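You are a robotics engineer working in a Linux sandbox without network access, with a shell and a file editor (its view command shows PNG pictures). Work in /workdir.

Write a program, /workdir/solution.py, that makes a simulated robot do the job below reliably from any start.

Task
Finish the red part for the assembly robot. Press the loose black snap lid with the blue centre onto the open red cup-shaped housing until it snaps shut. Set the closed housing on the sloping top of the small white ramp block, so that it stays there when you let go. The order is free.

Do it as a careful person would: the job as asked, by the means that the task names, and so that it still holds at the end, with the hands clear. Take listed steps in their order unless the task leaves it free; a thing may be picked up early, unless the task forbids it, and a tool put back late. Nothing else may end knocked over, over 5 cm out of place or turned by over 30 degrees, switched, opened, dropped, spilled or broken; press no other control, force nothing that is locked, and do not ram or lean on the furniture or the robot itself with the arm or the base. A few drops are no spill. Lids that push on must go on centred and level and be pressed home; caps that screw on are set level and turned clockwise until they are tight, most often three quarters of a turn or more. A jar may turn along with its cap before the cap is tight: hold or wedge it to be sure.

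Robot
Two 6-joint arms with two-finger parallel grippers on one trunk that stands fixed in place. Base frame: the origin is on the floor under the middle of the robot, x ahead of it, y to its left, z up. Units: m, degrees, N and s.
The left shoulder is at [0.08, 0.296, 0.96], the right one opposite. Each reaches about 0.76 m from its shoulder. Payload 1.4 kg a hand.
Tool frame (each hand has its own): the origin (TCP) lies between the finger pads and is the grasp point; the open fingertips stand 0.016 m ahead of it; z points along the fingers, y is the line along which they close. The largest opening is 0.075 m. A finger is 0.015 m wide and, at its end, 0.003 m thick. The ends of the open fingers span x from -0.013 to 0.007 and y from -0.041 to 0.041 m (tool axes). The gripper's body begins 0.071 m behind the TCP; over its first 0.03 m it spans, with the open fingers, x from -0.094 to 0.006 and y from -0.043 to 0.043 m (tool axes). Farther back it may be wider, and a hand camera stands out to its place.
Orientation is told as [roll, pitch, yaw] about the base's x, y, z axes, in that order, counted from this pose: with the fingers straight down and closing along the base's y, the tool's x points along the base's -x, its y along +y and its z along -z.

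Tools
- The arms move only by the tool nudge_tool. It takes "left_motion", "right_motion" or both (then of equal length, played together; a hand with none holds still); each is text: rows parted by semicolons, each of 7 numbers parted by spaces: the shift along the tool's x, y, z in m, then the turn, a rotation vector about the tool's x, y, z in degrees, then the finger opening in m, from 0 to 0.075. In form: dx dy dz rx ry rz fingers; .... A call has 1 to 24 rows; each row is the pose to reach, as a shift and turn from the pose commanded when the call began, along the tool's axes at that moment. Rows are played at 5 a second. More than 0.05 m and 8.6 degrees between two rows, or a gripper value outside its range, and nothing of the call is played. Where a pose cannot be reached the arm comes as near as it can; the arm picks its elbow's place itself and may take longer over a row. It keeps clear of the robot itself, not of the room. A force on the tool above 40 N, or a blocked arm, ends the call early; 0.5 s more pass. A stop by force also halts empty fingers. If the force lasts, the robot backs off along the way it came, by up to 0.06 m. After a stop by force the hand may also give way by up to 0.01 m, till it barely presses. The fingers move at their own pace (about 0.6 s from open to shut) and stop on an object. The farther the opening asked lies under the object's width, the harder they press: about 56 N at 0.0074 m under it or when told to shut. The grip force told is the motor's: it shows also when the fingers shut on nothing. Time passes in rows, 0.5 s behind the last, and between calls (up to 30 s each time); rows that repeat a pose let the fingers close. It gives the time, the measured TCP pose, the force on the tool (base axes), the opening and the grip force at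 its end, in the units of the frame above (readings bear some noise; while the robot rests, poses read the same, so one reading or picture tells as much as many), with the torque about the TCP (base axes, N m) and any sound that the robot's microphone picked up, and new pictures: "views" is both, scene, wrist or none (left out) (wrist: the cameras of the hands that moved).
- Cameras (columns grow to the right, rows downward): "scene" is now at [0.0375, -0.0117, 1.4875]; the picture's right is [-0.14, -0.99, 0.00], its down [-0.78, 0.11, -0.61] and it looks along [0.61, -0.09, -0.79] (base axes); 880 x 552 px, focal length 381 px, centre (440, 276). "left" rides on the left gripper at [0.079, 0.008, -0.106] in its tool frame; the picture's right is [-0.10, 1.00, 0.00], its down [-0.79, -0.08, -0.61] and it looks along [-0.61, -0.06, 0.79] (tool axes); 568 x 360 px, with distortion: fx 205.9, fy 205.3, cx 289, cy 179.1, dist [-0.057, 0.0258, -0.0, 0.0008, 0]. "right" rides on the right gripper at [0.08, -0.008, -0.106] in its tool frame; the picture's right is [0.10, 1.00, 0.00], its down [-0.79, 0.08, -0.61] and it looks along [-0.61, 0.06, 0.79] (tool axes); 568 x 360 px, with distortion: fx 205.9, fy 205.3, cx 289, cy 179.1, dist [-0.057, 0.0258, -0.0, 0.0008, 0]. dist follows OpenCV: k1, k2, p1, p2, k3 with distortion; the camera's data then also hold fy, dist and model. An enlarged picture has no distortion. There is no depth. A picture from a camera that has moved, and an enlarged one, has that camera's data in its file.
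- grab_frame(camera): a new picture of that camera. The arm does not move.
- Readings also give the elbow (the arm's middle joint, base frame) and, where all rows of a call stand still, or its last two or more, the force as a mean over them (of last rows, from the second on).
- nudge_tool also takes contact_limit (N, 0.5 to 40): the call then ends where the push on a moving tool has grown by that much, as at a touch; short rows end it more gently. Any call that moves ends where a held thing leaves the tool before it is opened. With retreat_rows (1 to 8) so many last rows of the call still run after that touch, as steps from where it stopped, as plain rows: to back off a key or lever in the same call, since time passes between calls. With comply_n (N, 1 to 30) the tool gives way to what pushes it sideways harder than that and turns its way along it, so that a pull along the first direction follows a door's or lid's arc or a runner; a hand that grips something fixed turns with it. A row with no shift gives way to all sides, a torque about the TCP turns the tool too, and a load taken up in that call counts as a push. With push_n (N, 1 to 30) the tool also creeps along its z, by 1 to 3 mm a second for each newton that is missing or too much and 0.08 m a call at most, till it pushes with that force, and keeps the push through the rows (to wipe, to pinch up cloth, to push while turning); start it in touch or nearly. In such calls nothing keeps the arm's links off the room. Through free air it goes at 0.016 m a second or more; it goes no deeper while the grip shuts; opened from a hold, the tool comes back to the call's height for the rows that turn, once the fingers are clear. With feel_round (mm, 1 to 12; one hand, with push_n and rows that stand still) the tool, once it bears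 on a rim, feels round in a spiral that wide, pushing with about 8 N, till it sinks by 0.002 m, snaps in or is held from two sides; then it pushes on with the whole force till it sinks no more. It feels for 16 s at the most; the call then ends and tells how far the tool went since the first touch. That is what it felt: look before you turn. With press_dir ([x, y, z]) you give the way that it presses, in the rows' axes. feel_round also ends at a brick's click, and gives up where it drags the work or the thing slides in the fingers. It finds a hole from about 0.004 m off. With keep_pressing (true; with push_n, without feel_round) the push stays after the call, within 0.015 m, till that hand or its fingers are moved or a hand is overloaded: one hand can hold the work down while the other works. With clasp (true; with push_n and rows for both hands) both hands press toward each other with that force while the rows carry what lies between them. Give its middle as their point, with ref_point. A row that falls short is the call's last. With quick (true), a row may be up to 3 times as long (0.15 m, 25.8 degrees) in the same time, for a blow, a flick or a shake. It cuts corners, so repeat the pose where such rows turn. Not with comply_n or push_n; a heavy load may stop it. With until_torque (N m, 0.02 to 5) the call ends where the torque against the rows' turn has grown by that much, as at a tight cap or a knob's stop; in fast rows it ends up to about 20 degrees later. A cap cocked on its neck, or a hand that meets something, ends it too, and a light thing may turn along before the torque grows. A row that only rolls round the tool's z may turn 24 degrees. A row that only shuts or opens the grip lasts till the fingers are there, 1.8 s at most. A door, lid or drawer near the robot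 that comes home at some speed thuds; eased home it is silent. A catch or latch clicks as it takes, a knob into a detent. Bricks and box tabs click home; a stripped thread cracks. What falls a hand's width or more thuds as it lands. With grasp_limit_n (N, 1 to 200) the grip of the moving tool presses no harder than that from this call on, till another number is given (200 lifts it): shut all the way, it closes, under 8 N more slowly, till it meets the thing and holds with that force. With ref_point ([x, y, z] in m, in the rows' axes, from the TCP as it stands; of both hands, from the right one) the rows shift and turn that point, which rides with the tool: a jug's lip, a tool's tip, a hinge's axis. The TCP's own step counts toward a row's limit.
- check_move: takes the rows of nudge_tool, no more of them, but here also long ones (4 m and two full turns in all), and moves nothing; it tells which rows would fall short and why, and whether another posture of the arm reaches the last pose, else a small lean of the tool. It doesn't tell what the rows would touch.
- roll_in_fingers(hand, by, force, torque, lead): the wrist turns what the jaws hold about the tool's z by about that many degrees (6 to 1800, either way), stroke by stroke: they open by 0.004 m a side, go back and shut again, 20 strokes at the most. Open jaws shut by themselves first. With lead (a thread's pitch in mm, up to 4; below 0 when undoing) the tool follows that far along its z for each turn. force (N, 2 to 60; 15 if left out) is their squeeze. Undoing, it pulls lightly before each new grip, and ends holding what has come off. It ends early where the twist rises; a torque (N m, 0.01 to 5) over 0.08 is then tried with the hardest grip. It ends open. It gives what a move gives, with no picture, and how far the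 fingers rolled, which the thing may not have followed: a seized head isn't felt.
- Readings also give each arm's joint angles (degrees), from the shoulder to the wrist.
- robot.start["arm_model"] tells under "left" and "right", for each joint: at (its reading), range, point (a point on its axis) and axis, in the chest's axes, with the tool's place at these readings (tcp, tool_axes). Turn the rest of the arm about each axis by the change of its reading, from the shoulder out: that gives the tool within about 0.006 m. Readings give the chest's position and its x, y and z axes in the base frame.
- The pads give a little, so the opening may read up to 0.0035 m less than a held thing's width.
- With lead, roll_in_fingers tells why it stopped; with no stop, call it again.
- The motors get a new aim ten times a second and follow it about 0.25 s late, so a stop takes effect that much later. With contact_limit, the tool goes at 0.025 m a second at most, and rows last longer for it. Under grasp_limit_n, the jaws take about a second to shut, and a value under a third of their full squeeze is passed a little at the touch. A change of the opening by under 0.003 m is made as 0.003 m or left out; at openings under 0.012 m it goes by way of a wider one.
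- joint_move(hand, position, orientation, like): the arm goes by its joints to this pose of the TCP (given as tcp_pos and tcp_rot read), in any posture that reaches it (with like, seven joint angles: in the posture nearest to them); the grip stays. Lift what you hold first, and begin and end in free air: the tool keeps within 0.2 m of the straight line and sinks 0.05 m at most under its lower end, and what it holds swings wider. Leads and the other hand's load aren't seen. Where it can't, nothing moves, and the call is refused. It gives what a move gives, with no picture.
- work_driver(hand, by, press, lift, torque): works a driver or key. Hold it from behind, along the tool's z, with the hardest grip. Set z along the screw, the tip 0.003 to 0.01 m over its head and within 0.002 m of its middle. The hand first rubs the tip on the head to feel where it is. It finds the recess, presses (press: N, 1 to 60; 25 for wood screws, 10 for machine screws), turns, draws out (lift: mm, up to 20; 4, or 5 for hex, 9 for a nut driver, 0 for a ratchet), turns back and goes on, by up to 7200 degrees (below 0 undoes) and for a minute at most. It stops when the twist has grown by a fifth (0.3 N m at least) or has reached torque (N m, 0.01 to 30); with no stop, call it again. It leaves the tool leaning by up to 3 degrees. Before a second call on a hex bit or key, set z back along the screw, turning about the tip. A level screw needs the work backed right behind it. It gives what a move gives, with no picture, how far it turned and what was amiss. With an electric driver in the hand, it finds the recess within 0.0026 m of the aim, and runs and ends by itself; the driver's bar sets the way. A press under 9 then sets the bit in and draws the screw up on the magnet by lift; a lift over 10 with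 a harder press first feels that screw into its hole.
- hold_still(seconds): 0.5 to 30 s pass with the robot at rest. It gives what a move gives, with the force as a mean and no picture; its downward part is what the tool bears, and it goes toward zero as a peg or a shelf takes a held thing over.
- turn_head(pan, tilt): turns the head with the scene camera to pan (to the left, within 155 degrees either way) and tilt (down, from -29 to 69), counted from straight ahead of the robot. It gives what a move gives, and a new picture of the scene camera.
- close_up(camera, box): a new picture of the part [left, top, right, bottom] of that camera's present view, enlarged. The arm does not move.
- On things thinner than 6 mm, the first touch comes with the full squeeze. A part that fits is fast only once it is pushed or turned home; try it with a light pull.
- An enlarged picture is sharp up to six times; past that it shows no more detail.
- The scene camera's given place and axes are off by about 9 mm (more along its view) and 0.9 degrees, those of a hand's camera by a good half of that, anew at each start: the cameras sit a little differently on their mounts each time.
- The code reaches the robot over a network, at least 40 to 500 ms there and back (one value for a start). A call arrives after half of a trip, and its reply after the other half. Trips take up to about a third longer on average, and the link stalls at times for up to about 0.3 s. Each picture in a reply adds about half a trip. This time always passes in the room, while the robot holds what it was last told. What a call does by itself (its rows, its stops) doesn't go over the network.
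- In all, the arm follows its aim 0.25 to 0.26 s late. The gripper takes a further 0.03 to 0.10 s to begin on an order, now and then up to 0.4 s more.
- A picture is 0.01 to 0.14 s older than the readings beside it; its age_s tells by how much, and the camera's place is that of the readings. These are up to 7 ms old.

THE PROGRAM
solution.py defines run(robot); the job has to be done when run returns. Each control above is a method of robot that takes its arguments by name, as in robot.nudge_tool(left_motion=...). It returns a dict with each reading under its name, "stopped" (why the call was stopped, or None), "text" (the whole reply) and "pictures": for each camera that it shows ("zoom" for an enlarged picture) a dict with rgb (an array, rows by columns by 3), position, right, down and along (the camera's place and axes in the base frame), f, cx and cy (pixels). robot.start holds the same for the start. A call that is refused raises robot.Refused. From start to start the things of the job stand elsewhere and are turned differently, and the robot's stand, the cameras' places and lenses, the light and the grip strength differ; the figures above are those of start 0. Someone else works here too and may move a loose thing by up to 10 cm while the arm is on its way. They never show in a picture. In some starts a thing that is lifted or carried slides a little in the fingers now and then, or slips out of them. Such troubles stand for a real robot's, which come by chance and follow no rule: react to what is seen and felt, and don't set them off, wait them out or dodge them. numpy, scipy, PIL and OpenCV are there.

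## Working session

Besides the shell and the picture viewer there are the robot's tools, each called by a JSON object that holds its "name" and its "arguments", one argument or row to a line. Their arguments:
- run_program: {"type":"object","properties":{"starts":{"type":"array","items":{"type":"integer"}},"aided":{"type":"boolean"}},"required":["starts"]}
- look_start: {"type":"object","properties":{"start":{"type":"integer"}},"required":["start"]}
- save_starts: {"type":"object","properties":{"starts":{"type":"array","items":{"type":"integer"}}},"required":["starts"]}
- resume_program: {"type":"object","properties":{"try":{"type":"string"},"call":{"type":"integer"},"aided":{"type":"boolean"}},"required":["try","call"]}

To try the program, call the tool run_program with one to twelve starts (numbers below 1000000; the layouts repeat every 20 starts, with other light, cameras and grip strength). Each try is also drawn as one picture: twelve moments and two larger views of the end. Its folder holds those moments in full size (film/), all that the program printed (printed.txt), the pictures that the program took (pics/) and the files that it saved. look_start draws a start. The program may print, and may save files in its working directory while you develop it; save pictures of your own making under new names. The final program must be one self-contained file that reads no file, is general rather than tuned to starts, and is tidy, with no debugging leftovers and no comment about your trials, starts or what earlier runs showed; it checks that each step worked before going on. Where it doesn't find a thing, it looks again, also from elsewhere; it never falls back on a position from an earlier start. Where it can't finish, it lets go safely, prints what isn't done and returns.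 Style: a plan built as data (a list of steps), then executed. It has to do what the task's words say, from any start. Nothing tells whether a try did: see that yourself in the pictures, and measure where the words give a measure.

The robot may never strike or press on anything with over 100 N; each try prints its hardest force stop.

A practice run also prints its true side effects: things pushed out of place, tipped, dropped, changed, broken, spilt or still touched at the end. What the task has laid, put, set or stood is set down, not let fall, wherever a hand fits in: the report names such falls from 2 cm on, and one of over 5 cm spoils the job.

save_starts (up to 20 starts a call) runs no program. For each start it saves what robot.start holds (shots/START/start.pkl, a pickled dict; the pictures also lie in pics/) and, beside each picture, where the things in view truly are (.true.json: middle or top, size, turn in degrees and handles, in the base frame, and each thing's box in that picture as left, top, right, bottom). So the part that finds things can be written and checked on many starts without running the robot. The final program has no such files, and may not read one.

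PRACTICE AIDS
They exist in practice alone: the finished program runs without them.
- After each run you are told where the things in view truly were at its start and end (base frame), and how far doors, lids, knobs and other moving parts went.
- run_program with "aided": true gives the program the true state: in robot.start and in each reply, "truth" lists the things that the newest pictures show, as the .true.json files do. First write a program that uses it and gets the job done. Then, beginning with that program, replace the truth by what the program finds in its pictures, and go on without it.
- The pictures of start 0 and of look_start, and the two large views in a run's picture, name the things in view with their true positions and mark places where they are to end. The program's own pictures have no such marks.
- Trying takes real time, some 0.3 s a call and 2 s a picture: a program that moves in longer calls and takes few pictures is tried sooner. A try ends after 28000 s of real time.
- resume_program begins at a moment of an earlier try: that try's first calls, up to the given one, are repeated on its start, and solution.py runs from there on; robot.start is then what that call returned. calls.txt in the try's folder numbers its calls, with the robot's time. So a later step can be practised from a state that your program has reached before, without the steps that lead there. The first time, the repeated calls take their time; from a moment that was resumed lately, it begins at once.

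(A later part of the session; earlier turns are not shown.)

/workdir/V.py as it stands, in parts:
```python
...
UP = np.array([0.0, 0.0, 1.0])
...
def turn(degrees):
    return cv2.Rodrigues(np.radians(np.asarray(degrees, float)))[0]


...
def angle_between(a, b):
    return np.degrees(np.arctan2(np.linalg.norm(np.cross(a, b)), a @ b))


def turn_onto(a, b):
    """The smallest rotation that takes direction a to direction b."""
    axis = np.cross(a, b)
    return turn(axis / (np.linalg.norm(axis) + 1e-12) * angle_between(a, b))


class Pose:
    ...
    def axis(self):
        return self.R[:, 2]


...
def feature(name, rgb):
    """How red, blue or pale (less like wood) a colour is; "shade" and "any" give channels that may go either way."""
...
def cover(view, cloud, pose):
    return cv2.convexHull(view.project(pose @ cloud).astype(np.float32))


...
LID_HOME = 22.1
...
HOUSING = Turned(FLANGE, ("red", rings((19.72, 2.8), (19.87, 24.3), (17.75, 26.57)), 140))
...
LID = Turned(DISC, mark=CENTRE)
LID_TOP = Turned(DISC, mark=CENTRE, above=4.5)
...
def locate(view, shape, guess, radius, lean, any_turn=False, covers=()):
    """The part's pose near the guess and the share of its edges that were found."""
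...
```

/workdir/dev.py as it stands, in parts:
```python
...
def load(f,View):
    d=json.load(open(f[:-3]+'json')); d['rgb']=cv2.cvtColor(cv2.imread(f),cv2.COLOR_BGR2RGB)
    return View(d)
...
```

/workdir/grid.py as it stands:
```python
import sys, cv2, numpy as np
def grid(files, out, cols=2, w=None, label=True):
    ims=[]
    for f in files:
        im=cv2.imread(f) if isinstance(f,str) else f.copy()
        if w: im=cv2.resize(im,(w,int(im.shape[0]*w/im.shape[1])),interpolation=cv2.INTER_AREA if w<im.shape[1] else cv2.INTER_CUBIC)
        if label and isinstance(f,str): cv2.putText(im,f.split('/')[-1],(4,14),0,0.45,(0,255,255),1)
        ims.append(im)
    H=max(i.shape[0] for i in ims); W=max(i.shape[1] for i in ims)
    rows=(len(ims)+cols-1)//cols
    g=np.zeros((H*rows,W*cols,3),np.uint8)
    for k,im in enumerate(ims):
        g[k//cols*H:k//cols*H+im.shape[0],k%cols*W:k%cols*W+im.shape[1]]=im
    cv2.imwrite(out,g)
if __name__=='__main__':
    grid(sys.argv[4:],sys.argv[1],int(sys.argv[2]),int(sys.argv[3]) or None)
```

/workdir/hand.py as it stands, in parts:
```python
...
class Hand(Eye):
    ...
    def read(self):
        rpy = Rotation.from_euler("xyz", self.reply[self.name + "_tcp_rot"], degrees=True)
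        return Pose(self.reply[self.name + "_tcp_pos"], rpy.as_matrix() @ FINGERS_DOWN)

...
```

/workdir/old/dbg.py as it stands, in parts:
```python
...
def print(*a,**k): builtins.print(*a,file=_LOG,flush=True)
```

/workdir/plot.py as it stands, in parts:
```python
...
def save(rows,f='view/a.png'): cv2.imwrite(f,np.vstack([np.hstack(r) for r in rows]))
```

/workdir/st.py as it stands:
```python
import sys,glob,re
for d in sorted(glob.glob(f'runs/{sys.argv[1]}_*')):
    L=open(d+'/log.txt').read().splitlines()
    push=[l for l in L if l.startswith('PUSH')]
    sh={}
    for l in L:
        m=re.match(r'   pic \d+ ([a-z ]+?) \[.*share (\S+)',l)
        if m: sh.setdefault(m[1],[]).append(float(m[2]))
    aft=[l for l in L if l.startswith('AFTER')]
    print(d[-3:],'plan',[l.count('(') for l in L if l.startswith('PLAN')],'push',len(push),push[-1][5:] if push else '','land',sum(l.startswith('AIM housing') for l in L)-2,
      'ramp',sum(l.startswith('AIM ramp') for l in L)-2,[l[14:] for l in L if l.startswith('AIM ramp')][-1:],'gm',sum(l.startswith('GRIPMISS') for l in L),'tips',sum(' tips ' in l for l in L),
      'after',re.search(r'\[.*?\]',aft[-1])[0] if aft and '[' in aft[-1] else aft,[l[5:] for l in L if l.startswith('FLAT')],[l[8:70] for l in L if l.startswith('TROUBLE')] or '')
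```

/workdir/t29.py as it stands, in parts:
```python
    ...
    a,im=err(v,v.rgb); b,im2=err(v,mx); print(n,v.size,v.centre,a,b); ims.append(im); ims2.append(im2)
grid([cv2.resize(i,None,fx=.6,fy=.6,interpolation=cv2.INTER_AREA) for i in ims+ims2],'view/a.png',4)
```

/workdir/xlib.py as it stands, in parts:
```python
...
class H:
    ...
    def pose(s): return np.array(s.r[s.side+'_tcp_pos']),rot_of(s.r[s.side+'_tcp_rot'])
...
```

{"name": "run_program", "arguments": {
  "starts": [371,368,378,379,380,381,382,383,384,385,386,391]
}}

```text
start 371: the program ran to its end; ended at 237 s after 166 calls; force stops 0; side effects: none; picture: runs/047_start371/film.png
truly, at the start (base frame, m): flanged housing middle [0.476, 0.08, 0.932], turned 39.0 degrees; steep ramp block middle [0.515, 0.195, 0.938], turned 92.0 degrees; card box middle [0.645, 0.238, 0.95], turned 21.0 degrees; bench scale tare button middle [0.594, -0.579, 0.939], slid to -0.0 (shut 0.0, open 0.002); fixture board middle [0.669, 0.474, 0.923], turned 0.0 degrees; snap lid middle [0.5, -0.129, 0.925], turned 0.0 degrees
truly, at the end (base frame, m): flanged housing middle [0.519, 0.205, 0.951], turned 71.0 degrees; steep ramp block middle [0.515, 0.195, 0.938], turned 92.0 degrees; workpiece middle [0.499, 0.71, 0.933], turned 50.0 degrees; workpiece middle [0.473, 0.746, 0.933], turned 0.0 degrees; bench scale tare button middle [0.594, -0.579, 0.939], slid to -0.0 (shut 0.0, open 0.002); snap lid middle [0.519, 0.21, 0.964], turned 44.0 degrees; small plastic case middle [0.407, 0.568, 0.662], turned 0.0 degrees; bench scale middle [0.68, -0.524, 0.929], turned -90.0 degrees; blue kit tray middle [0.665, -0.324, 0.926], turned 0.0 degrees; fixture board middle [0.669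, 0.474, 0.923], turned 0.0 degrees; workpiece middle [0.665, -0.299, 0.936], turned 120.0 degrees
truly, parts that move: bench scale tare button slides from 0 (shut) to 2 (open) mm: -0 at the start, -0 to -0 on the way, -0 at the end
A step failed: the housing is not where it was.
Done: the lid is snapped shut and the closed housing stands on the ramp.

start 368: the program ran to its end; ended at 204 s after 152 calls; force stops 0; side effects: none; picture: runs/047_start368/film.png
truly, at the start (base frame, m): flanged housing middle [0.531, -0.01, 0.932], turned -26.0 degrees; steep ramp block middle [0.452, 0.053, 0.938], turned -6.0 degrees; card box middle [0.645, 0.338, 0.95], turned 21.0 degrees; snap lid middle [0.5, -0.183, 0.925], turned 0.0 degrees; bench scale tare button middle [0.594, -0.633, 0.939], slid to -0.0 (shut 0.0, open 0.002); blue kit tray middle [0.665, -0.378, 0.926], turned 0.0 degrees
truly, at the end (base frame, m): flanged housing middle [0.462, 0.045, 0.951], turned 3.0 degrees; steep ramp block middle [0.453, 0.053, 0.938], turned -5.0 degrees; bench scale tare button middle [0.594, -0.633, 0.939], slid to -0.0 (shut 0.0, open 0.002); card box middle [0.645, 0.338, 0.95], turned 21.0 degrees; blue kit tray middle [0.665, -0.378, 0.926], turned 0.0 degrees; workpiece middle [0.665, -0.353, 0.936], turned 120.0 degrees; workpiece middle [0.499, 0.81, 0.933], turned 50.0 degrees
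truly, parts that move: bench scale tare button slides from 0 (shut) to 2 (open) mm: -0 at the start, -0 to -0 on the way, -0 at the end; feed belt key slides from 0 (shut) to 3 (open) mm: -0 at the start, -0 to -0 on the way, -0 at the end; place key slides from 0 (shut) to 3 (open) mm: -0 at the start, -0 to -0 on the way, -0 at the end; index key slides from 0 (shut) to 3 (open) mm: -0 at the start, -0 to -0 on the way, -0 at the end
Done: the lid is snapped shut and the closed housing stands on the ramp.

start 378: the program ran to its end; ended at 277 s after 189 calls; force stops 0; side effects: none; picture: runs/047_start378/film.png
truly, at the start (base frame, m): flanged housing middle [0.56, 0.097, 0.932], turned -35.0 degrees; steep ramp block middle [0.432, 0.126, 0.938], turned -175.0 degrees; card box middle [0.645, 0.338, 0.95], turned 21.0 degrees; bench scale tare button middle [0.594, -0.515, 0.939], slid to -0.0 (shut 0.0, open 0.002); snap lid middle [0.5, -0.065, 0.925], turned 0.0 degrees
truly, at the end (base frame, m): flanged housing middle [0.422, 0.128, 0.951], turned -35.0 degrees; steep ramp block middle [0.432, 0.126, 0.938], turned -175.0 degrees; bench scale tare button middle [0.594, -0.515, 0.939], slid to -0.0 (shut 0.0, open 0.002); snap lid middle [0.417, 0.128, 0.964], turned 33.0 degrees; card box middle [0.645, 0.338, 0.95], turned 21.0 degrees; fixture board middle [0.669, 0.574, 0.923], turned 0.0 degrees; bench scale middle [0.68, -0.46, 0.929], turned -90.0 degrees
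truly, parts that move: bench scale tare button slides from 0 (shut) to 2 (open) mm: -0 at the start, -0 to -0 on the way, -0 at the end
Done: the lid is snapped shut and the closed housing stands on the ramp.

start 379: the program ran to its end; ended at 120 s after 117 calls; force stops 0; side effects: none; picture: runs/047_start379/film.png
truly, at the start (base frame, m): flanged housing middle [0.456, -0.086, 0.932], turned -138.0 degrees; steep ramp block middle [0.495, 0.101, 0.938], turned -64.0 degrees; card box middle [0.645, 0.338, 0.95], turned 21.0 degrees; snap lid middle [0.5, -0.187, 0.925], turned 0.0 degrees; bench scale tare button middle [0.594, -0.637, 0.939], slid to -0.0 (shut 0.0, open 0.002)
truly, at the end (base frame, m): flanged housing middle [0.498, 0.091, 0.951], turned -116.0 degrees; steep ramp block middle [0.495, 0.101, 0.938], turned -64.0 degrees; bench scale tare button middle [0.594, -0.637, 0.939], slid to -0.0 (shut 0.0, open 0.002); card box middle [0.645, 0.338, 0.95], turned 21.0 degrees; blue kit tray middle [0.665, -0.382, 0.926], turned 0.0 degrees; workpiece middle [0.499, 0.81, 0.933], turned 50.0 degrees; workpiece middle [0.665, -0.357, 0.936], turned 120.0 degrees
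truly, parts that move: bench scale tare button slides from 0 (shut) to 2 (open) mm: -0 at the start, -0 to -0 on the way, -0 at the end; feed belt key slides from 0 (shut) to 3 (open) mm: -0 at the start, -0 to -0 on the way, -0 at the end; place key slides from 0 (shut) to 3 (open) mm: -0 at the start, -0 to -0 on the way, -0 at the end
Done: the lid is snapped shut and the closed housing stands on the ramp.

start 380: the program ran to its end; ended at 176 s after 146 calls; force stops 0; side effects: none; picture: runs/047_start380/film.png
truly, at the start (base frame, m): flanged housing middle [0.514, -0.045, 0.932], turned 53.0 degrees; steep ramp block middle [0.576, 0.085, 0.938], turned 52.0 degrees; snap lid middle [0.55, -0.111, 0.925], turned 0.0 degrees; card box middle [0.695, 0.288, 0.95], turned 21.0 degrees; workpiece middle [0.715, -0.281, 0.936], turned 120.0 degrees; blue kit tray middle [0.715, -0.306, 0.926], turned 0.0 degrees
truly, at the end (base frame, m): flanged housing middle [0.587, 0.089, 0.951], turned 82.0 degrees; steep ramp block middle [0.576, 0.085, 0.938], turned 52.0 degrees; bench scale tare button middle [0.644, -0.561, 0.939], slid to -0.0 (shut 0.0, open 0.002); workpiece middle [0.549, 0.76, 0.933], turned 50.0 degrees; workpiece middle [0.523, 0.796, 0.933], turned 0.0 degrees; small plastic case middle [0.457, 0.618, 0.662], turned 0.0 degrees
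truly, parts that move: bench scale tare button slides from 0 (shut) to 2 (open) mm: -0 at the start, -0 to -0 on the way, -0 at the end
Done: the lid is snapped shut and the closed housing stands on the ramp.

start 381: the program ran to its end; ended at 143 s after 146 calls; force stops 0; side effects: none; picture: runs/047_start381/film.png
truly, at the start (base frame, m): flanged housing middle [0.479, 0.077, 0.932], turned 113.0 degrees; steep ramp block middle [0.48, 0.168, 0.938], turned -149.0 degrees; card box middle [0.645, 0.288, 0.95], turned 21.0 degrees; bench scale tare button middle [0.594, -0.537, 0.939], slid to -0.0 (shut 0.0, open 0.002); fixture board middle [0.669, 0.524, 0.923], turned 0.0 degrees; snap lid middle [0.5, -0.087, 0.925], turned 0.0 degrees
truly, at the end (base frame, m): flanged housing middle [0.398, 0.208, 0.951], turned 132.0 degrees; steep ramp block middle [0.407, 0.213, 0.938], turned -132.0 degrees; snap lid middle [0.394, 0.204, 0.964], turned 50.0 degrees; bench scale tare button middle [0.594, -0.537, 0.939], slid to -0.0 (shut 0.0, open 0.002); workpiece middle [0.499, 0.76, 0.933], turned 50.0 degrees; card box middle [0.645, 0.288, 0.95], turned 21.0 degrees; small plastic case middle [0.407, 0.618, 0.662], turned 0.0 degrees; fixture board middle [0.669, 0.524, 0.923], turned 0.0 degrees; bench scale middle [0.68, -0.482, 0.929], turned -90.0 degrees
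truly, parts that move: bench scale tare button slides from 0 (shut) to 2 (open) mm: -0 at the start, -0 to -0 on the way, -0 at the end
A step failed: a part has been moved.
Done: the lid is snapped shut and the closed housing stands on the ramp.

start 382: the program ran to its end; ended at 193 s after 149 calls; force stops 0; side effects: none; picture: runs/047_start382/film.png
truly, at the start (base frame, m): flanged housing middle [0.555, 0.004, 0.932], turned -167.0 degrees; steep ramp block middle [0.478, 0.235, 0.938], turned -104.0 degrees; card box middle [0.645, 0.338, 0.95], turned 21.0 degrees; bench scale tare button middle [0.594, -0.514, 0.939], slid to -0.0 (shut 0.0, open 0.002); snap lid middle [0.5, -0.064, 0.925], turned 0.0 degrees
truly, at the end (base frame, m): flanged housing middle [0.474, 0.225, 0.951], turned -149.0 degrees; steep ramp block middle [0.478, 0.234, 0.938], turned -104.0 degrees; snap lid middle [0.472, 0.22, 0.964], turned 48.0 degrees; bench scale tare button middle [0.594, -0.514, 0.939], slid to -0.0 (shut 0.0, open 0.002); card box middle [0.645, 0.338, 0.95], turned 21.0 degrees; workpiece middle [0.499, 0.81, 0.933], turned 50.0 degrees; fixture board middle [0.669, 0.574, 0.923], turned 0.0 degrees; bench scale middle [0.68, -0.459, 0.929], turned -90.0 degrees; small plastic case middle [0.407, 0.668, 0.662], turned 0.0 degrees
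truly, parts that move: bench scale tare button slides from 0 (shut) to 2 (open) mm: -0 at the start, -0 to -0 on the way, -0 at the end; feed belt key slides from 0 (shut) to 3 (open) mm: -0 at the start, -0 to -0 on the way, -0 at the end
Done: the lid is snapped shut and the closed housing stands on the ramp.

start 383: the program ran to its end; ended at 136 s after 127 calls; force stops 0; side effects: none; picture: runs/047_start383/film.png
truly, at the start (base frame, m): flanged housing middle [0.463, -0.079, 0.932], turned 124.0 degrees; steep ramp block middle [0.491, 0.164, 0.938], turned 13.0 degrees; card box middle [0.645, 0.338, 0.95], turned 21.0 degrees; bench scale tare button middle [0.594, -0.603, 0.939], slid to -0.0 (shut 0.0, open 0.002); snap lid middle [0.5, -0.153, 0.925], turned 0.0 degrees
truly, at the end (base frame, m): flanged housing middle [0.502, 0.161, 0.951], turned 145.0 degrees; steep ramp block middle [0.492, 0.164, 0.938], turned 13.0 degrees; bench scale tare button middle [0.594, -0.603, 0.939], slid to -0.0 (shut 0.0, open 0.002); snap lid middle [0.508, 0.162, 0.964], turned 36.0 degrees; card box middle [0.645, 0.338, 0.95], turned 21.0 degrees; workpiece middle [0.499, 0.81, 0.933], turned 50.0 degrees; fixture board middle [0.669, 0.574, 0.923], turned 0.0 degrees
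truly, parts that move: bench scale tare button slides from 0 (shut) to 2 (open) mm: -0 at the start, -0 to -0 on the way, -0 at the end; feed belt key slides from 0 (shut) to 3 (open) mm: -0 at the start, -0 to -0 on the way, -0 at the end; place key slides from 0 (shut) to 3 (open) mm: -0 at the start, -0 to -0 on the way, -0 at the end
Done: the lid is snapped shut and the closed housing stands on the ramp.

start 384: the program ran to its end; ended at 212 s after 132 calls; force stops 0; side effects: none; picture: runs/047_start384/film.png
truly, at the start (base frame, m): flanged housing middle [0.476, -0.007, 0.932], turned -179.0 degrees; steep ramp block middle [0.489, 0.139, 0.938], turned -36.0 degrees; card box middle [0.645, 0.338, 0.95], turned 21.0 degrees; bench scale tare button middle [0.594, -0.624, 0.939], slid to -0.0 (shut 0.0, open 0.002); snap lid middle [0.5, -0.174, 0.925], turned 0.0 degrees
truly, at the end (base frame, m): flanged housing middle [0.495, 0.132, 0.951], turned -160.0 degrees; steep ramp block middle [0.489, 0.139, 0.938], turned -36.0 degrees; bench scale tare button middle [0.594, -0.624, 0.939], slid to -0.0 (shut 0.0, open 0.002); snap lid middle [0.5, 0.128, 0.964], turned 37.0 degrees; card box middle [0.645, 0.338, 0.95], turned 21.0 degrees; blue kit tray middle [0.665, -0.369, 0.926], turned 0.0 degrees; workpiece middle [0.499, 0.81, 0.933], turned 50.0 degrees; workpiece middle [0.665, -0.344, 0.936], turned 120.0 degrees
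truly, parts that move: bench scale tare button slides from 0 (shut) to 2 (open) mm: -0 at the start, -0 to -0 on the way, -0 at the end; feed belt key slides from 0 (shut) to 3 (open) mm: -0 at the start, -0 to -0 on the way, -0 at the end; place key slides from 0 (shut) to 3 (open) mm: -0 at the start, -0 to -0 on the way, -0 at the end
Done: the lid is snapped shut and the closed housing stands on the ramp.

start 385: the program ran to its end; ended at 291 s after 184 calls; force stops 0; side effects: none; picture: runs/047_start385/film.png
truly, at the start (base frame, m): flanged housing middle [0.423, 0.08, 0.932], turned 84.0 degrees; steep ramp block middle [0.49, 0.076, 0.938], turned -93.0 degrees; bench scale tare button middle [0.594, -0.518, 0.939], slid to -0.0 (shut 0.0, open 0.002); card box middle [0.645, 0.438, 0.95], turned 21.0 degrees; snap lid middle [0.5, -0.068, 0.925], turned 0.0 degrees
truly, at the end (base frame, m): flanged housing middle [0.486, 0.066, 0.951], turned 76.0 degrees; steep ramp block middle [0.49, 0.075, 0.938], turned -93.0 degrees; bench scale tare button middle [0.594, -0.518, 0.939], slid to -0.0 (shut 0.0, open 0.002); card box middle [0.645, 0.438, 0.95], turned 21.0 degrees; gauge probe middle [0.655, -0.625, 1.092], slid to -0.0 (shut 0.0, open 0.05); bench scale middle [0.68, -0.463, 0.929], turned -90.0 degrees
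truly, parts that move: bench scale tare button slides from 0 (shut) to 2 (open) mm: -0 at the start, -0 to -0 on the way, -0 at the end; gauge probe slides from 0 (shut) to 50 (open) mm: -0 at the start, -0 to -0 on the way, -0 at the end; feed belt key slides from 0 (shut) to 3 (open) mm: -0 at the start, -0 to -0 on the way, -0 at the end; place key slides from 0 (shut) to 3 (open) mm: -0 at the start, -0 to -0 on the way, -0 at the end
A step failed: the housing is hard to reach.
Done: the lid is snapped shut and the closed housing stands on the ramp.

start 386: the program ran to its end; ended at 186 s after 168 calls; force stops 0; side effects: none; picture: runs/047_start386/film.png
truly, at the start (base frame, m): flanged housing middle [0.487, 0.049, 0.932], turned 87.0 degrees; steep ramp block middle [0.47, 0.128, 0.938], turned -97.0 degrees; snap lid middle [0.55, -0.082, 0.925], turned 0.0 degrees; card box middle [0.695, 0.288, 0.95], turned 21.0 degrees; blue kit tray middle [0.715, -0.277, 0.926], turned 0.0 degrees; workpiece middle [0.715, -0.252, 0.936], turned 120.0 degrees; bench scale tare button middle [0.644, -0.532, 0.939], slid to -0.0 (shut 0.0, open 0.002)
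truly, at the end (base frame, m): flanged housing middle [0.467, 0.119, 0.951], turned 112.0 degrees; steep ramp block middle [0.47, 0.128, 0.938], turned -97.0 degrees; bench scale tare button middle [0.644, -0.532, 0.939], slid to -0.0 (shut 0.0, open 0.002); snap lid middle [0.466, 0.113, 0.964], turned 34.0 degrees; workpiece middle [0.549, 0.76, 0.933], turned 50.0 degrees; workpiece middle [0.523, 0.796, 0.933], turned 0.0 degrees
truly, parts that move: bench scale tare button slides from 0 (shut) to 2 (open) mm: -0 at the start, -0 to -0 on the way, -0 at the end
Done: the lid is snapped shut and the closed housing stands on the ramp.

start 391: the program ran to its end; ended at 167 s after 143 calls; force stops 0; side effects: none; picture: runs/047_start391/film.png
truly, at the start (base frame, m): flanged housing middle [0.476, 0.08, 0.932], turned 39.0 degrees; steep ramp block middle [0.515, 0.195, 0.938], turned 92.0 degrees; card box middle [0.645, 0.238, 0.95], turned 21.0 degrees; fixture board middle [0.669, 0.474, 0.923], turned 0.0 degrees; snap lid middle [0.5, -0.129, 0.925], turned 0.0 degrees
truly, at the end (base frame, m): flanged housing middle [0.518, 0.205, 0.951], turned 46.0 degrees; steep ramp block middle [0.515, 0.195, 0.938], turned 92.0 degrees; workpiece middle [0.499, 0.71, 0.933], turned 50.0 degrees; workpiece middle [0.473, 0.746, 0.933], turned 0.0 degrees; bench scale tare button middle [0.594, -0.579, 0.939], slid to -0.0 (shut 0.0, open 0.002); snap lid middle [0.518, 0.21, 0.964], turned 35.0 degrees; small plastic case middle [0.407, 0.568, 0.662], turned 0.0 degrees; fixture board middle [0.669, 0.474, 0.923], turned 0.0 degrees; blue kit tray middle [0.665, -0.324, 0.926], turned 0.0 degrees; bench scale middle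 [0.68, -0.524, 0.929], turned -90.0 degrees
truly, parts that move: bench scale tare button slides from 0 (shut) to 2 (open) mm: -0 at the start, -0 to -0 on the way, -0 at the end
Done: the lid is snapped shut and the closed housing stands on the ramp.
```

```bash
cd /workdir; python3 st.py 047; ls -d runs/046* 2>/dev/null; python3 - <<'E'
import glob,re,numpy as np
# pushes and landings in all debug runs since the present pressing scheme
P=[];
for d in sorted(glob.glob('runs/0[34]*_*')):
    try: L=open(d+'/log.txt').read().splitlines()
    except FileNotFoundError: continue
    p=sum(l.startswith('PUSH') for l in L); t=sum('does not come down on the middle of the housing' in l for l in L)
    P.append((p,t,d[5:]))
a=np.array([p[0] for p in P]); print(len(a),np.percentile(a,(25,50,75,90,95,100)),[p for p in P if p[1] or p[0]>12])
E
```

```text
368 plan [3] push 1 16.0 True land 1 ramp 1 ['0.0'] gm 9 tips 6 after [ 0.28  0.03 -0.24] ['[ 0.4 -2.7 -0.2] 2.1 0.6 0.73'] 
371 plan [3, 3] push 1 20.0 True land 2 ramp 2 ['0.0'] gm 7 tips 6 after [ 0.26 -0.   -0.22] ['[-0.2 -0.3 -0.4] 0.5 -0.2 0.73'] ['the housing is not where it was']
378 plan [3] push 3 18.0 True land 2 ramp 3 ['0.0'] gm 14 tips 6 after [ 0.43  0.01 -0.18] ['[-0.6  0.9 -0.7] 0.3 -0.6 0.77'] 
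379 plan [2] push 3 16.0 True land 1 ramp 1 ['7.8'] gm 4 tips 6 after [ 0.01 -0.02  0.06] ['[-0.8  2.1  0.6] 0.5 0.8 0.82'] 
380 plan [3] push 1 14.0 True land 1 ramp 1 ['0.0'] gm 7 tips 6 after [ 0.34  0.01 -0.24] ['[ 0.3 -2.2 -0.2] 0.8 0.1 0.89'] 
381 plan [3, 2] push 1 18.0 True land 2 ramp 1 ['0.0'] gm 8 tips 6 after [ 0.3  -0.02 -0.12] ['[-0.   0.4 -0.5] 0.3 -0.4 0.9'] ['a part has been moved']
382 plan [3] push 1 20.0 True land 1 ramp 3 ['0.0'] gm 7 tips 6 after [ 0.57  0.03 -0.25] ['[ 0.   2.2 -0.6] 0.3 -0.5 0.79'] 
383 plan [2] push 3 16.0 True land 2 ramp 1 ['3.9'] gm 8 tips 6 after [-0.08 -0.    0.19] ['[ 0.3 -1.4 -0.1] 0.5 0.1 0.78'] 
384 plan [2] push 3 16.0 True land 3 ramp 1 ['0.0'] gm 6 tips 6 after [-0.03 -0.04  0.04] ['[ 1.2  2.  -1.2] 0.3 -1.1 0.7'] 
385 plan [2, 2] push 5 16.0 True land 2 ramp 1 ['0.0'] gm 6 tips 6 after [ 0.27 -0.05 -0.09] ['[0.1 0.4 0.2] 1.0 0.6 0.86'] ['the housing is hard to reach']
386 plan [3] push 3 18.0 True land 2 ramp 1 ['0.0'] gm 11 tips 6 after [ 0.17  0.02 -0.1 ] ['[ 0.3  1.9 -0.6] 0.2 -0.5 0.81'] 
391 plan [3] push 1 16.0 True land 1 ramp 1 ['0.0'] gm 9 tips 6 after [ 0.28 -0.   -0.14] ['[-0.1  0.9 -0.8] 0.2 -0.7 0.82'] 
132 [ 1.  3.  5.  7. 11. 15.] [(14, 0, '033_start237'), (13, 0, '035_start262'), (7, 1, '040_start314'), (10, 1, '041_start322'), (15, 0, '043_start341'), (13, 0, '044_start356')]
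```

```bash
cd /workdir && python3 - <<'E'
import glob,cv2
from grid import grid
fs=sorted(glob.glob('runs/045_start368/pics/*_zoom.png'),key=lambda f:int(f.split('/')[-1].split('_')[0]))
print(len(fs)); ims=[]
for f in fs[36::11][:24]:
    n=int(f.split('/')[-1].split('_')[0])
    im=cv2.rotate(cv2.imread(f),cv2.ROTATE_180); s=240/max(im.shape[:2]); im=cv2.resize(im,None,fx=s,fy=s,interpolation=cv2.INTER_AREA)
    cv2.putText(im,str(n),(4,16),0,0.5,(0,255,255),2); ims.append(im)
grid(ims,'view/a.png',6)
E
awk '{printf "%s", substr($4,1,1)} END{print ""}' runs/045_start368/calls.txt
```

```text
186
ntccccgncncnccncnnnncncncncnnnnncncnnnnnnnnnnnnnnncnnncnntccccgnccncncncncncnncccncncncnnnnnnnncnnnnnnnncnnnnnnnncnnnnnnnncnnnnnnnncncnncncncncncnnnnnnnncnnnnnnnncnnnnnnnncncncncnnnnnnnncnnnnnnnncnnnnnnnncnnnnnnnncnnnnnnnncncncncncncncnnnnnnnncnnnnnnnncnnnnnnnncnnnnnnnncnnnnnnnncncncncncncncnncnncncnnnnnnnncnnnnnnnncnnnnnnnncnnnnnnnncnnnnnnnncncncncncnnnnnnnncnnnnnnnncnnnnnnnncnnnnnnnncnnnnnnnncncncncnnnnnnnncnnnnnnnncnnnnnnnncnnnnnnnncnnnnnnnncncncncnnnnnnnncnnnnnnnncnnnnnnnncnnnnnnnncnnnnnnnncncncncncncncncncncngncnncnnnnnnnnnnnnncnnncnntccccgnccncncncncncncncccncncncnnnnnnnncnnnnnnnncnnnnnnnncnnnnnnnncnnnnnnnncncncncnncncncncncncncncncnncncnnnnnnncntcccgncncnccncncncncncncncncncncncnncccncncncnnnccnntcccg
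```

View /workdir/view/a.png

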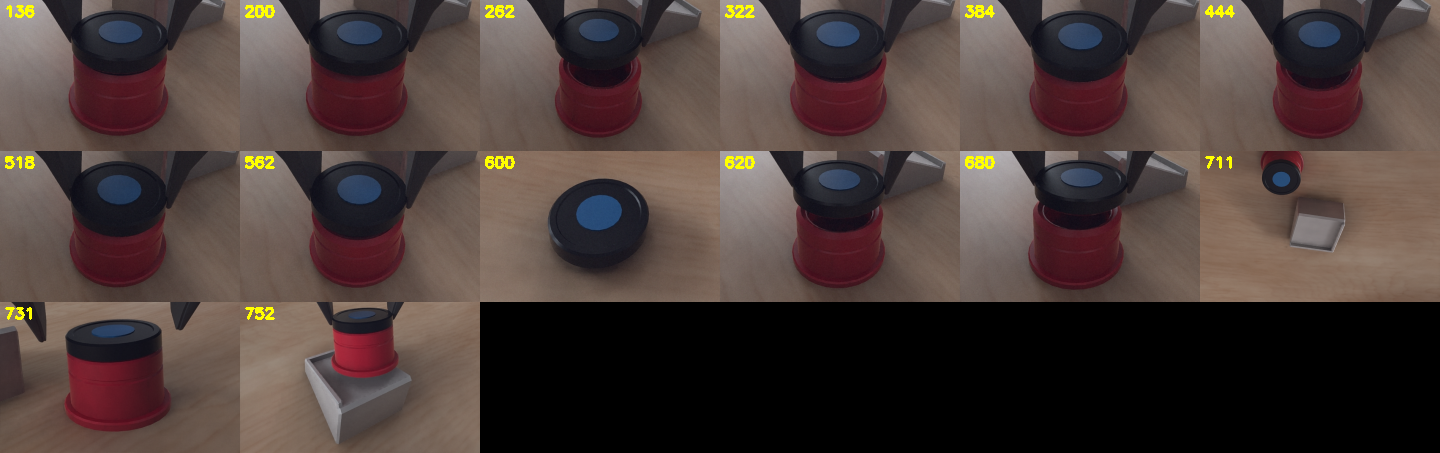

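```bash
cd /workdir && export OMP_NUM_THREADS=1 && cat > t31.py <<'E'
import glob,sys
from V import *
import dev
fs=sorted(glob.glob(sys.argv[1]+'/pics/*_zoom.png'),key=lambda f:int(f.split('/')[-1].split('_')[0]))
H=L=None
for f in fs:
    n=int(f.split('/')[-1].split('_')[0])
    if not int(sys.argv[2])<=n<=int(sys.argv[3]): continue
    v=dev.load(f,View)
    m=(feature('blue',v.rgb)>0.12); ys,xs=np.nonzero(m)
    if len(xs)<50: continue
    ray=v.ray((xs.mean(),ys.mean())); d=v.focal[0]*0.009/(2*xs.std())
    top=v.pose.p+ray*d
    ax=np.eye(3) if H is None else H.R
    L,s1=locate(v,LID_TOP,Pose(top-UP*0.01,ax),0.008,6.0)
    H,s2=locate(v,HOUSING,Pose(L.p-ax[:,2]*0.026,ax),0.012,6.0,covers=[cover(v,LID.cloud,L)])
    head=np.degrees(np.arctan2(v.pose.axis[1],v.pose.axis[0]))
    R=turn_onto(H.axis,UP); T=turn(-UP*head)@R
    print(n,'rtz',(T@(L.p-H.p)*1000-(0,0,LID_HOME)).round(1),'lid lean',np.degrees((T@L.axis)[:2]).round(1),'cam down',round(angle_between(v.pose.axis,-H.axis),1),'H',(H.p*1000).round(0),round(s1,2),round(s2,2))
E
python3 t31.py runs/045_start368 84 700 | awk 'NR%2==0' | cut -c1-120
```

```text
87 rtz [0.  0.  3.9] lid lean [-4.3 -2. ] cam down 68.7 H [ 494. -171.  903.] 0.93 0.0
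91 rtz [0.  0.  3.9] lid lean [-5.2 -3.3] cam down 67.9 H [ 493. -170.  903.] 0.93 0.0
97 rtz [-18.2  -7.8   3.6] lid lean [-6.6 -1. ] cam down 70.2 H [368.  26. 941.] 0.82 0.32
99 rtz [ 0.5 -5.5 15.6] lid lean [ 0.3 -0.1] cam down 63.8 H [358.  14. 931.] 0.64 0.98
103 rtz [-0.4  0.5  8.8] lid lean [ 0.6 -0.2] cam down 63.3 H [358.  13. 931.] 0.93 1.0
116 rtz [-0.   0.6  3. ] lid lean [ 0.5 -0.1] cam down 62.7 H [359.  15. 930.] 0.93 1.0
136 rtz [0.  0.3 2.9] lid lean [-0.6 -0.2] cam down 63.3 H [359.  15. 930.] 0.93 1.0
156 rtz [-0.4  0.1  2.9] lid lean [-0.3 -0.3] cam down 63.2 H [360.  16. 930.] 0.94 1.0
162 rtz [-1.1  1.6  7.7] lid lean [ 0.2 -0. ] cam down 62.6 H [360.  16. 931.] 0.94 1.0
166 rtz [ 1.9  1.2 11.2] lid lean [-0.3  0.1] cam down 63.2 H [360.  14. 930.] 0.94 1.0
170 rtz [-0.8  0.6  3.2] lid lean [0.9 0. ] cam down 61.9 H [360.  15. 930.] 0.9 1.0
190 rtz [0.1 0.2 2.9] lid lean [-0.6 -0.3] cam down 62.3 H [361.  16. 930.] 0.97 1.0
202 rtz [-0.5  0.3 10.6] lid lean [-1.3  0. ] cam down 63.2 H [360.  18. 932.] 0.94 1.0
206 rtz [1.1 0.1 3.3] lid lean [0.8 0.2] cam down 61.1 H [361.  18. 930.] 0.92 1.0
226 rtz [0.8 0.1 2.8] lid lean [-1.6 -0.1] cam down 61.5 H [362.  20. 930.] 0.95 1.0
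246 rtz [0.5 0.2 2.6] lid lean [-2.1 -0.2] cam down 61.2 H [360.  19. 930.] 0.97 1.0
257 rtz [0.5 0.9 7.4] lid lean [-2.9  0. ] cam down 61.6 H [361.  21. 934.] 0.97 1.0
262 rtz [ 1.3  1.5 12.1] lid lean [-0.   0.1] cam down 58.8 H [362.  20. 930.] 0.97 1.0
266 rtz [-0.   1.2 13.2] lid lean [-0.4  0.2] cam down 59.1 H [363.  19. 930.] 0.98 1.0
278 rtz [0.3 0.7 3.1] lid lean [-0.4  0.1] cam down 57.7 H [361.  20. 929.] 0.97 1.0
297 rtz [0.2 0.6 2.9] lid lean [-0.5  0.1] cam down 57.8 H [362.  21. 929.] 0.96 1.0
316 rtz [-0.9  0.6  2.9] lid lean [-0.3  0. ] cam down 57.9 H [362.  21. 929.] 0.97 0.99
320 rtz [ 0.7  0.9 10.6] lid lean [0.5 0.1] cam down 57.1 H [362.  21. 929.] 0.98 1.0
324 rtz [1.9 2.5 9.4] lid lean [0.1 0.2] cam down 57.3 H [362.  21. 930.] 0.97 1.0
328 rtz [-1.2  2.   9.5] lid lean [0.1 0.1] cam down 57.3 H [363.  20. 930.] 0.99 1.0
335 rtz [-0.8  0.7  8.4] lid lean [ 0.1 -0. ] cam down 57.3 H [361.  21. 930.] 0.99 1.0
346 rtz [0.  0.5 2.9] lid lean [-0.5  0.1] cam down 56.8 H [362.  21. 929.] 0.98 1.0
365 rtz [0.3 0.5 2.8] lid lean [-0.7  0.1] cam down 56.9 H [362.  22. 929.] 0.98 1.0
384 rtz [-0.2  0.5  2.9] lid lean [-0.4  0. ] cam down 56.7 H [362.  22. 929.] 0.98 1.0
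388 rtz [ 1.4  0.6 11.3] lid lean [-0.3  0. ] cam down 56.7 H [363.  22. 929.] 0.99 1.0
393 rtz [-0.5  1.   3.1] lid lean [ 1.  -0.1] cam down 55.4 H [363.  22. 929.] 0.98 1.0
412 rtz [0.2 0.4 2.8] lid lean [-0.7 -0.1] cam down 55.4 H [362.  21. 929.] 0.98 1.0
430 rtz [0.2 0.4 2.9] lid lean [-0.5 -0. ] cam down 55.3 H [362.  21. 929.] 0.99 1.0
442 rtz [ 1.1  0.2 10.6] lid lean [-1.3  0.1] cam down 56.0 H [362.  22. 930.] 0.98 0.99
446 rtz [-0.2  0.6  2.9] lid lean [ 0.5 -0.1] cam down 54.1 H [362.  22. 929.] 0.98 0.99
465 rtz [-0.1  0.4  2.9] lid lean [-0.2 -0.1] cam down 53.8 H [362.  23. 929.] 0.98 0.99
484 rtz [-0.   0.4  2.9] lid lean [-0.5 -0.2] cam down 54.0 H [362.  23. 929.] 0.98 0.99
495 rtz [0.4 0.5 7.3] lid lean [-0.9 -0.1] cam down 54.5 H [362.  23. 930.] 0.98 1.0
499 rtz [0.8 0.1 3.2] lid lean [ 0.6 -0.2] cam down 52.9 H [362.  23. 929.] 0.98 1.0
518 rtz [0.5 0.3 2.7] lid lean [-1.2 -0.3] cam down 52.6 H [362.  23. 929.] 0.98 1.0
537 rtz [0.5 0.3 2.7] lid lean [-1.  -0.4] cam down 52.3 H [362.  23. 929.] 0.98 1.0
548 rtz [0.5 0.4 7. ] lid lean [-1.4 -0.2] cam down 53.1 H [362.  22. 930.] 0.98 0.99
552 rtz [ 0.4 -0.1  4.2] lid lean [ 0.8 -0.3] cam down 50.8 H [362.  22. 928.] 0.98 0.99
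556 rtz [ 0.3 -0.1  4.2] lid lean [ 1.  -0.3] cam down 50.6 H [362.  22. 928.] 0.98 0.98
560 rtz [ 0.4 -0.1  4. ] lid lean [ 1.6 -0.4] cam down 50.0 H [363.  21. 928.] 0.98 0.97
564 rtz [ 0.7 -0.2 11.1] lid lean [ 0.5 -0.2] cam down 51.1 H [362.  22. 930.] 0.98 0.98
571 rtz [0.  0.  3.9] lid lean [-8.  -3.1] cam down 58.8 H [ 374. -251.  943.] 0.94 0.0
589 rtz [0.  0.  3.9] lid lean [-6.6 -2.4] cam down 52.2 H [ 375. -251.  901.] 1.0 0.0
596 rtz [0.  0.  3.9] lid lean [-3.8 -0.1] cam down 43.8 H [ 391. -268.  897.] 0.99 0.0
600 rtz [0.  0.  3.9] lid lean [-6.4 -2.8] cam down 73.4 H [ 376. -251.  903.] 1.0 0.0
604 rtz [0.  0.  3.9] lid lean [-7.9 -2.9] cam down 72.2 H [ 373. -253.  903.] 0.92 0.0
608 rtz [0.  0.  3.9] lid lean [-8.  -2.9] cam down 71.3 H [ 373. -254.  903.] 0.91 0.0
612 rtz [0.  0.  3.9] lid lean [-8.2 -2.7] cam down 71.5 H [ 373. -255.  941.] 0.94 0.0
615 rtz [-3.3 -8.8 15.4] lid lean [1.1 0.3] cam down 63.5 H [362.  24. 931.] 0.9 0.98
618 rtz [-0.7 -0.1 16.2] lid lean [ 1.  -0.3] cam down 63.4 H [361.  23. 931.] 0.94 0.99
622 rtz [-0.8  0.8  3. ] lid lean [ 0.9 -0. ] cam down 63.4 H [362.  22. 930.] 0.87 1.0
641 rtz [0.1 0.3 3. ] lid lean [ 0.3 -0.2] cam down 63.9 H [362.  23. 931.] 0.87 1.0
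659 rtz [-0.1  0.1  2.8] lid lean [ 0.  -0.2] cam down 64.1 H [363.  24. 931.] 0.86 0.99
671 rtz [ 1.2 -0.2  8.3] lid lean [2.9 0. ] cam down 64.8 H [362.  22. 931.] 0.88 1.0
675 rtz [-0.4  1.5  8.5] lid lean [-0.1 -0. ] cam down 67.8 H [363.  21. 931.] 0.88 1.0
680 rtz [-0.7 -1.3  9.2] lid lean [ 0.1 -0. ] cam down 67.6 H [361.  23. 931.] 0.89 1.0
684 rtz [ 2.6  0.7 11.3] lid lean [-0.6 -0. ] cam down 68.3 H [361.  22. 931.] 0.87 0.98
688 rtz [-2.3  0.9  2.9] lid lean [1. 0.] cam down 66.6 H [363.  21. 931.] 0.85 1.0
692 rtz [-1.7  0.6 10.8] lid lean [0.1 0.2] cam down 67.6 H [363.  21. 931.] 0.89 1.0
697 rtz [-0.5  0.3 11.5] lid lean [0.2 0. ] cam down 67.5 H [363.  21. 932.] 0.85 1.0
```

```bash
cd /workdir && export OMP_NUM_THREADS=1 && cat > t32.py <<'E'
import glob,re,numpy as np
rows=[]
for d in sorted(glob.glob('runs/0[34]*_*')+glob.glob('runs/025_*')+glob.glob('runs/029_*')):
    try: L=open(d+'/log.txt').read().splitlines()
    except FileNotFoundError: continue
    k=0;hand=None;last=None;first=None
    for l in L:
        if l.startswith('STEP press_home'): hand=l.split()[2]
        if l.startswith('AIM housing'): k=0
        m=re.match(r'SIGHT housing rtz \[(.*?)\] ang (\S+) tip in part \[(.*?)\] g (\S+)',l)
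        if m: last=[*map(float,m[1].split()),float(m[2]),float(m[4])]
        m=re.match(r'PUSH (\S+) (\w+)',l)
        if m: k+=1; rows.append((hand=='left',k,*last,float(m[1]),m[2]=='True',int(d[-3:].lstrip('t')) if d[-3:].isdigit() else 0))
a=np.array(rows,float); np.save('push2.npy',a)
print(len(a))
for k in range(1,7):
    s=a[:,1]==k; print('push',k,s.sum(),a[s,8].mean().round(2))
for left in (1,0):
    s=(a[:,0]==left); print('left' if left else 'right',s.sum(),a[s,8].mean().round(2),'mean rt ok',a[s&(a[:,8]>0),2:4].mean(0).round(2),'fail',a[s&(a[:,8]==0),2:4].mean(0).round(2))
    for name,c in (('r',2),('t',3)):
        print('  ',name,[(lo,int((q:=s&(a[:,c]>=lo)&(a[:,c]<lo+.4)).sum()),float(a[q,8].mean().round(2))) for lo in np.arange(-1.2,1.2,.4).round(1).tolist() if (s&(a[:,c]>=lo)&(a[:,c]<lo+.4)).any()])
for name,c,ed in (('z',4,(0,1.5,2.2,2.6,2.9,3.2,4)),('ang',5,(0,.5,1,1.5,2,4)),('g',6,(0,22,26,30,34,60))):
    print(name,[(lo,int((q:=(a[:,c]>=lo)&(a[:,c]<hi)).sum()),float(a[q,8].mean().round(2))) for lo,hi in zip(ed,ed[1:]) if ((a[:,c]>=lo)&(a[:,c]<hi)).any()])
print('force at snap',np.unique(a[a[:,8]>0,7],return_counts=True)); print('force at fail',np.unique(a[a[:,8]==0,7],return_counts=True))
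E
python3 t32.py; grep -E "^(PLAN|SIGHT housing|PUSH|AFTER|GRIP )" runs/047_start368/log.txt | cut -c1-130
```

```text
558
push 1 236 0.29
push 2 155 0.23
push 3 95 0.29
push 4 58 0.28
push 5 10 0.0
push 6 3 0.67
left 102 0.24 mean rt ok [-0.2   0.08] fail [-0.1  -0.16]
   r [(-1.2, 8, 0.0), (-0.8, 25, 0.24), (-0.4, 38, 0.34), (0.0, 16, 0.25), (0.4, 11, 0.09), (0.8, 6, 0.0)]
   t [(-1.2, 7, 0.0), (-0.8, 15, 0.0), (-0.4, 29, 0.17), (0.0, 45, 0.4), (0.4, 2, 0.0), (0.8, 2, 0.5)]
right 456 0.28 mean rt ok [-0.01 -0.02] fail [0.12 0.02]
   r [(-1.2, 9, 0.44), (-0.8, 45, 0.22), (-0.4, 136, 0.31), (0.0, 163, 0.34), (0.4, 64, 0.2), (0.8, 30, 0.03)]
   t [(-1.2, 14, 0.07), (-0.8, 24, 0.12), (-0.4, 186, 0.33), (0.0, 163, 0.36), (0.4, 45, 0.07), (0.8, 17, 0.0)]
z [(0, 46, 0.83), (1.5, 30, 0.9), (2.2, 46, 0.61), (2.6, 112, 0.19), (2.9, 161, 0.16), (3.2, 163, 0.07)]
ang [(0, 97, 0.19), (0.5, 258, 0.28), (1, 108, 0.21), (1.5, 43, 0.37), (2, 45, 0.44)]
g [(0, 14, 0.29), (22, 100, 0.22), (26, 365, 0.27), (30, 64, 0.34), (34, 15, 0.13)]
force at snap (array([ 8., 14., 16., 18., 20., 22., 24., 26.]), array([ 4,  9, 53, 37, 20, 18,  4,  5]))
force at fail (array([18., 20., 22., 24., 26.]), array([ 15,  35, 115, 150,  93]))
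PLAN [('r', 'housing', 'free spot'), ('r', 'lid', 'housing'), ('l', 'closed housing', 'ramp')]
GRIP housing [-0.6 -0.3 12.5]
GRIP lid [0.8 0.2 3.8]
SIGHT housing rtz [ 1.6  -1.92 16.04] ang 1.4 tip in part [ 0.1 -0.1  4. ] g 27.3 skew [ 2.2  2.5 -1.7]
SIGHT housing rtz [-0.95 -0.02  9.45] ang 0.4 tip in part [ 0.1 -0.   4. ] g 27.3 skew [ 2.2  2.5 -1.6]
SIGHT housing rtz [ 0.09 -0.09  2.51] ang 1.0 tip in part [0.3 0.  3.9] g 27.3 skew [ 2.1  2.4 -1.6]
PUSH 16.0 True
AFTER housing rtz [ 0.28  0.03 -0.24] ang 0.7 tip in part [ 0.1 -0.1  3.9] g 26.5 skew [ 1.8  1.4 -1.5]
GRIP closed housing [ 1.  -0.9 27.2]
```

```bash
cd /workdir && export OMP_NUM_THREADS=1 && cat > t33.py <<'E'
import glob,re,numpy as np
seqs=[]
for d in sorted(glob.glob('runs/0[34]*_*')+glob.glob('runs/029_*')):
    try: L=open(d+'/log.txt').read().splitlines()
    except FileNotFoundError: continue
    cur=None;land=None
    for l in L:
        if l.startswith('STEP press_home'): cur=[];seqs.append(cur);n=0
        if l.startswith('AIM housing'):
            n+=1; land=[]
            if n>2: cur.append(land)
        m=re.match(r'SIGHT housing rtz \[(.*?)\] ang (\S+)',l)
        if m: land.append([*map(float,m[1].split())])
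        if l.startswith('PUSH'): land.append(None)
def end(l):
    return l[l.index(None)-1] if None in l else ([x for x in l if x[2]<6] or l)[0]
for name,f in (('hover',lambda l:l[0]),('contact',end)):
    A=[];B=[];al=[]
    for s in seqs:
        v=[f(l)[:2] for l in s if l]
        al+=v; A+=v[:-1];B+=v[1:]
    A,B,al=map(np.array,(A,B,al))
    print(name,len(al),'mean',al.mean(0).round(2),'sd',al.std(0).round(2),'lag1',[np.corrcoef(A[:,i],B[:,i])[0,1].round(2) for i in (0,1)])
E
python3 t33.py
```

```text
hover 550 mean [-0.22  0.09] sd [1.18 0.93] lag1 [np.float64(-0.09), np.float64(0.57)]
contact 550 mean [0.02 0.08] sd [1.31 0.94] lag1 [np.float64(-0.13), np.float64(0.55)]
```

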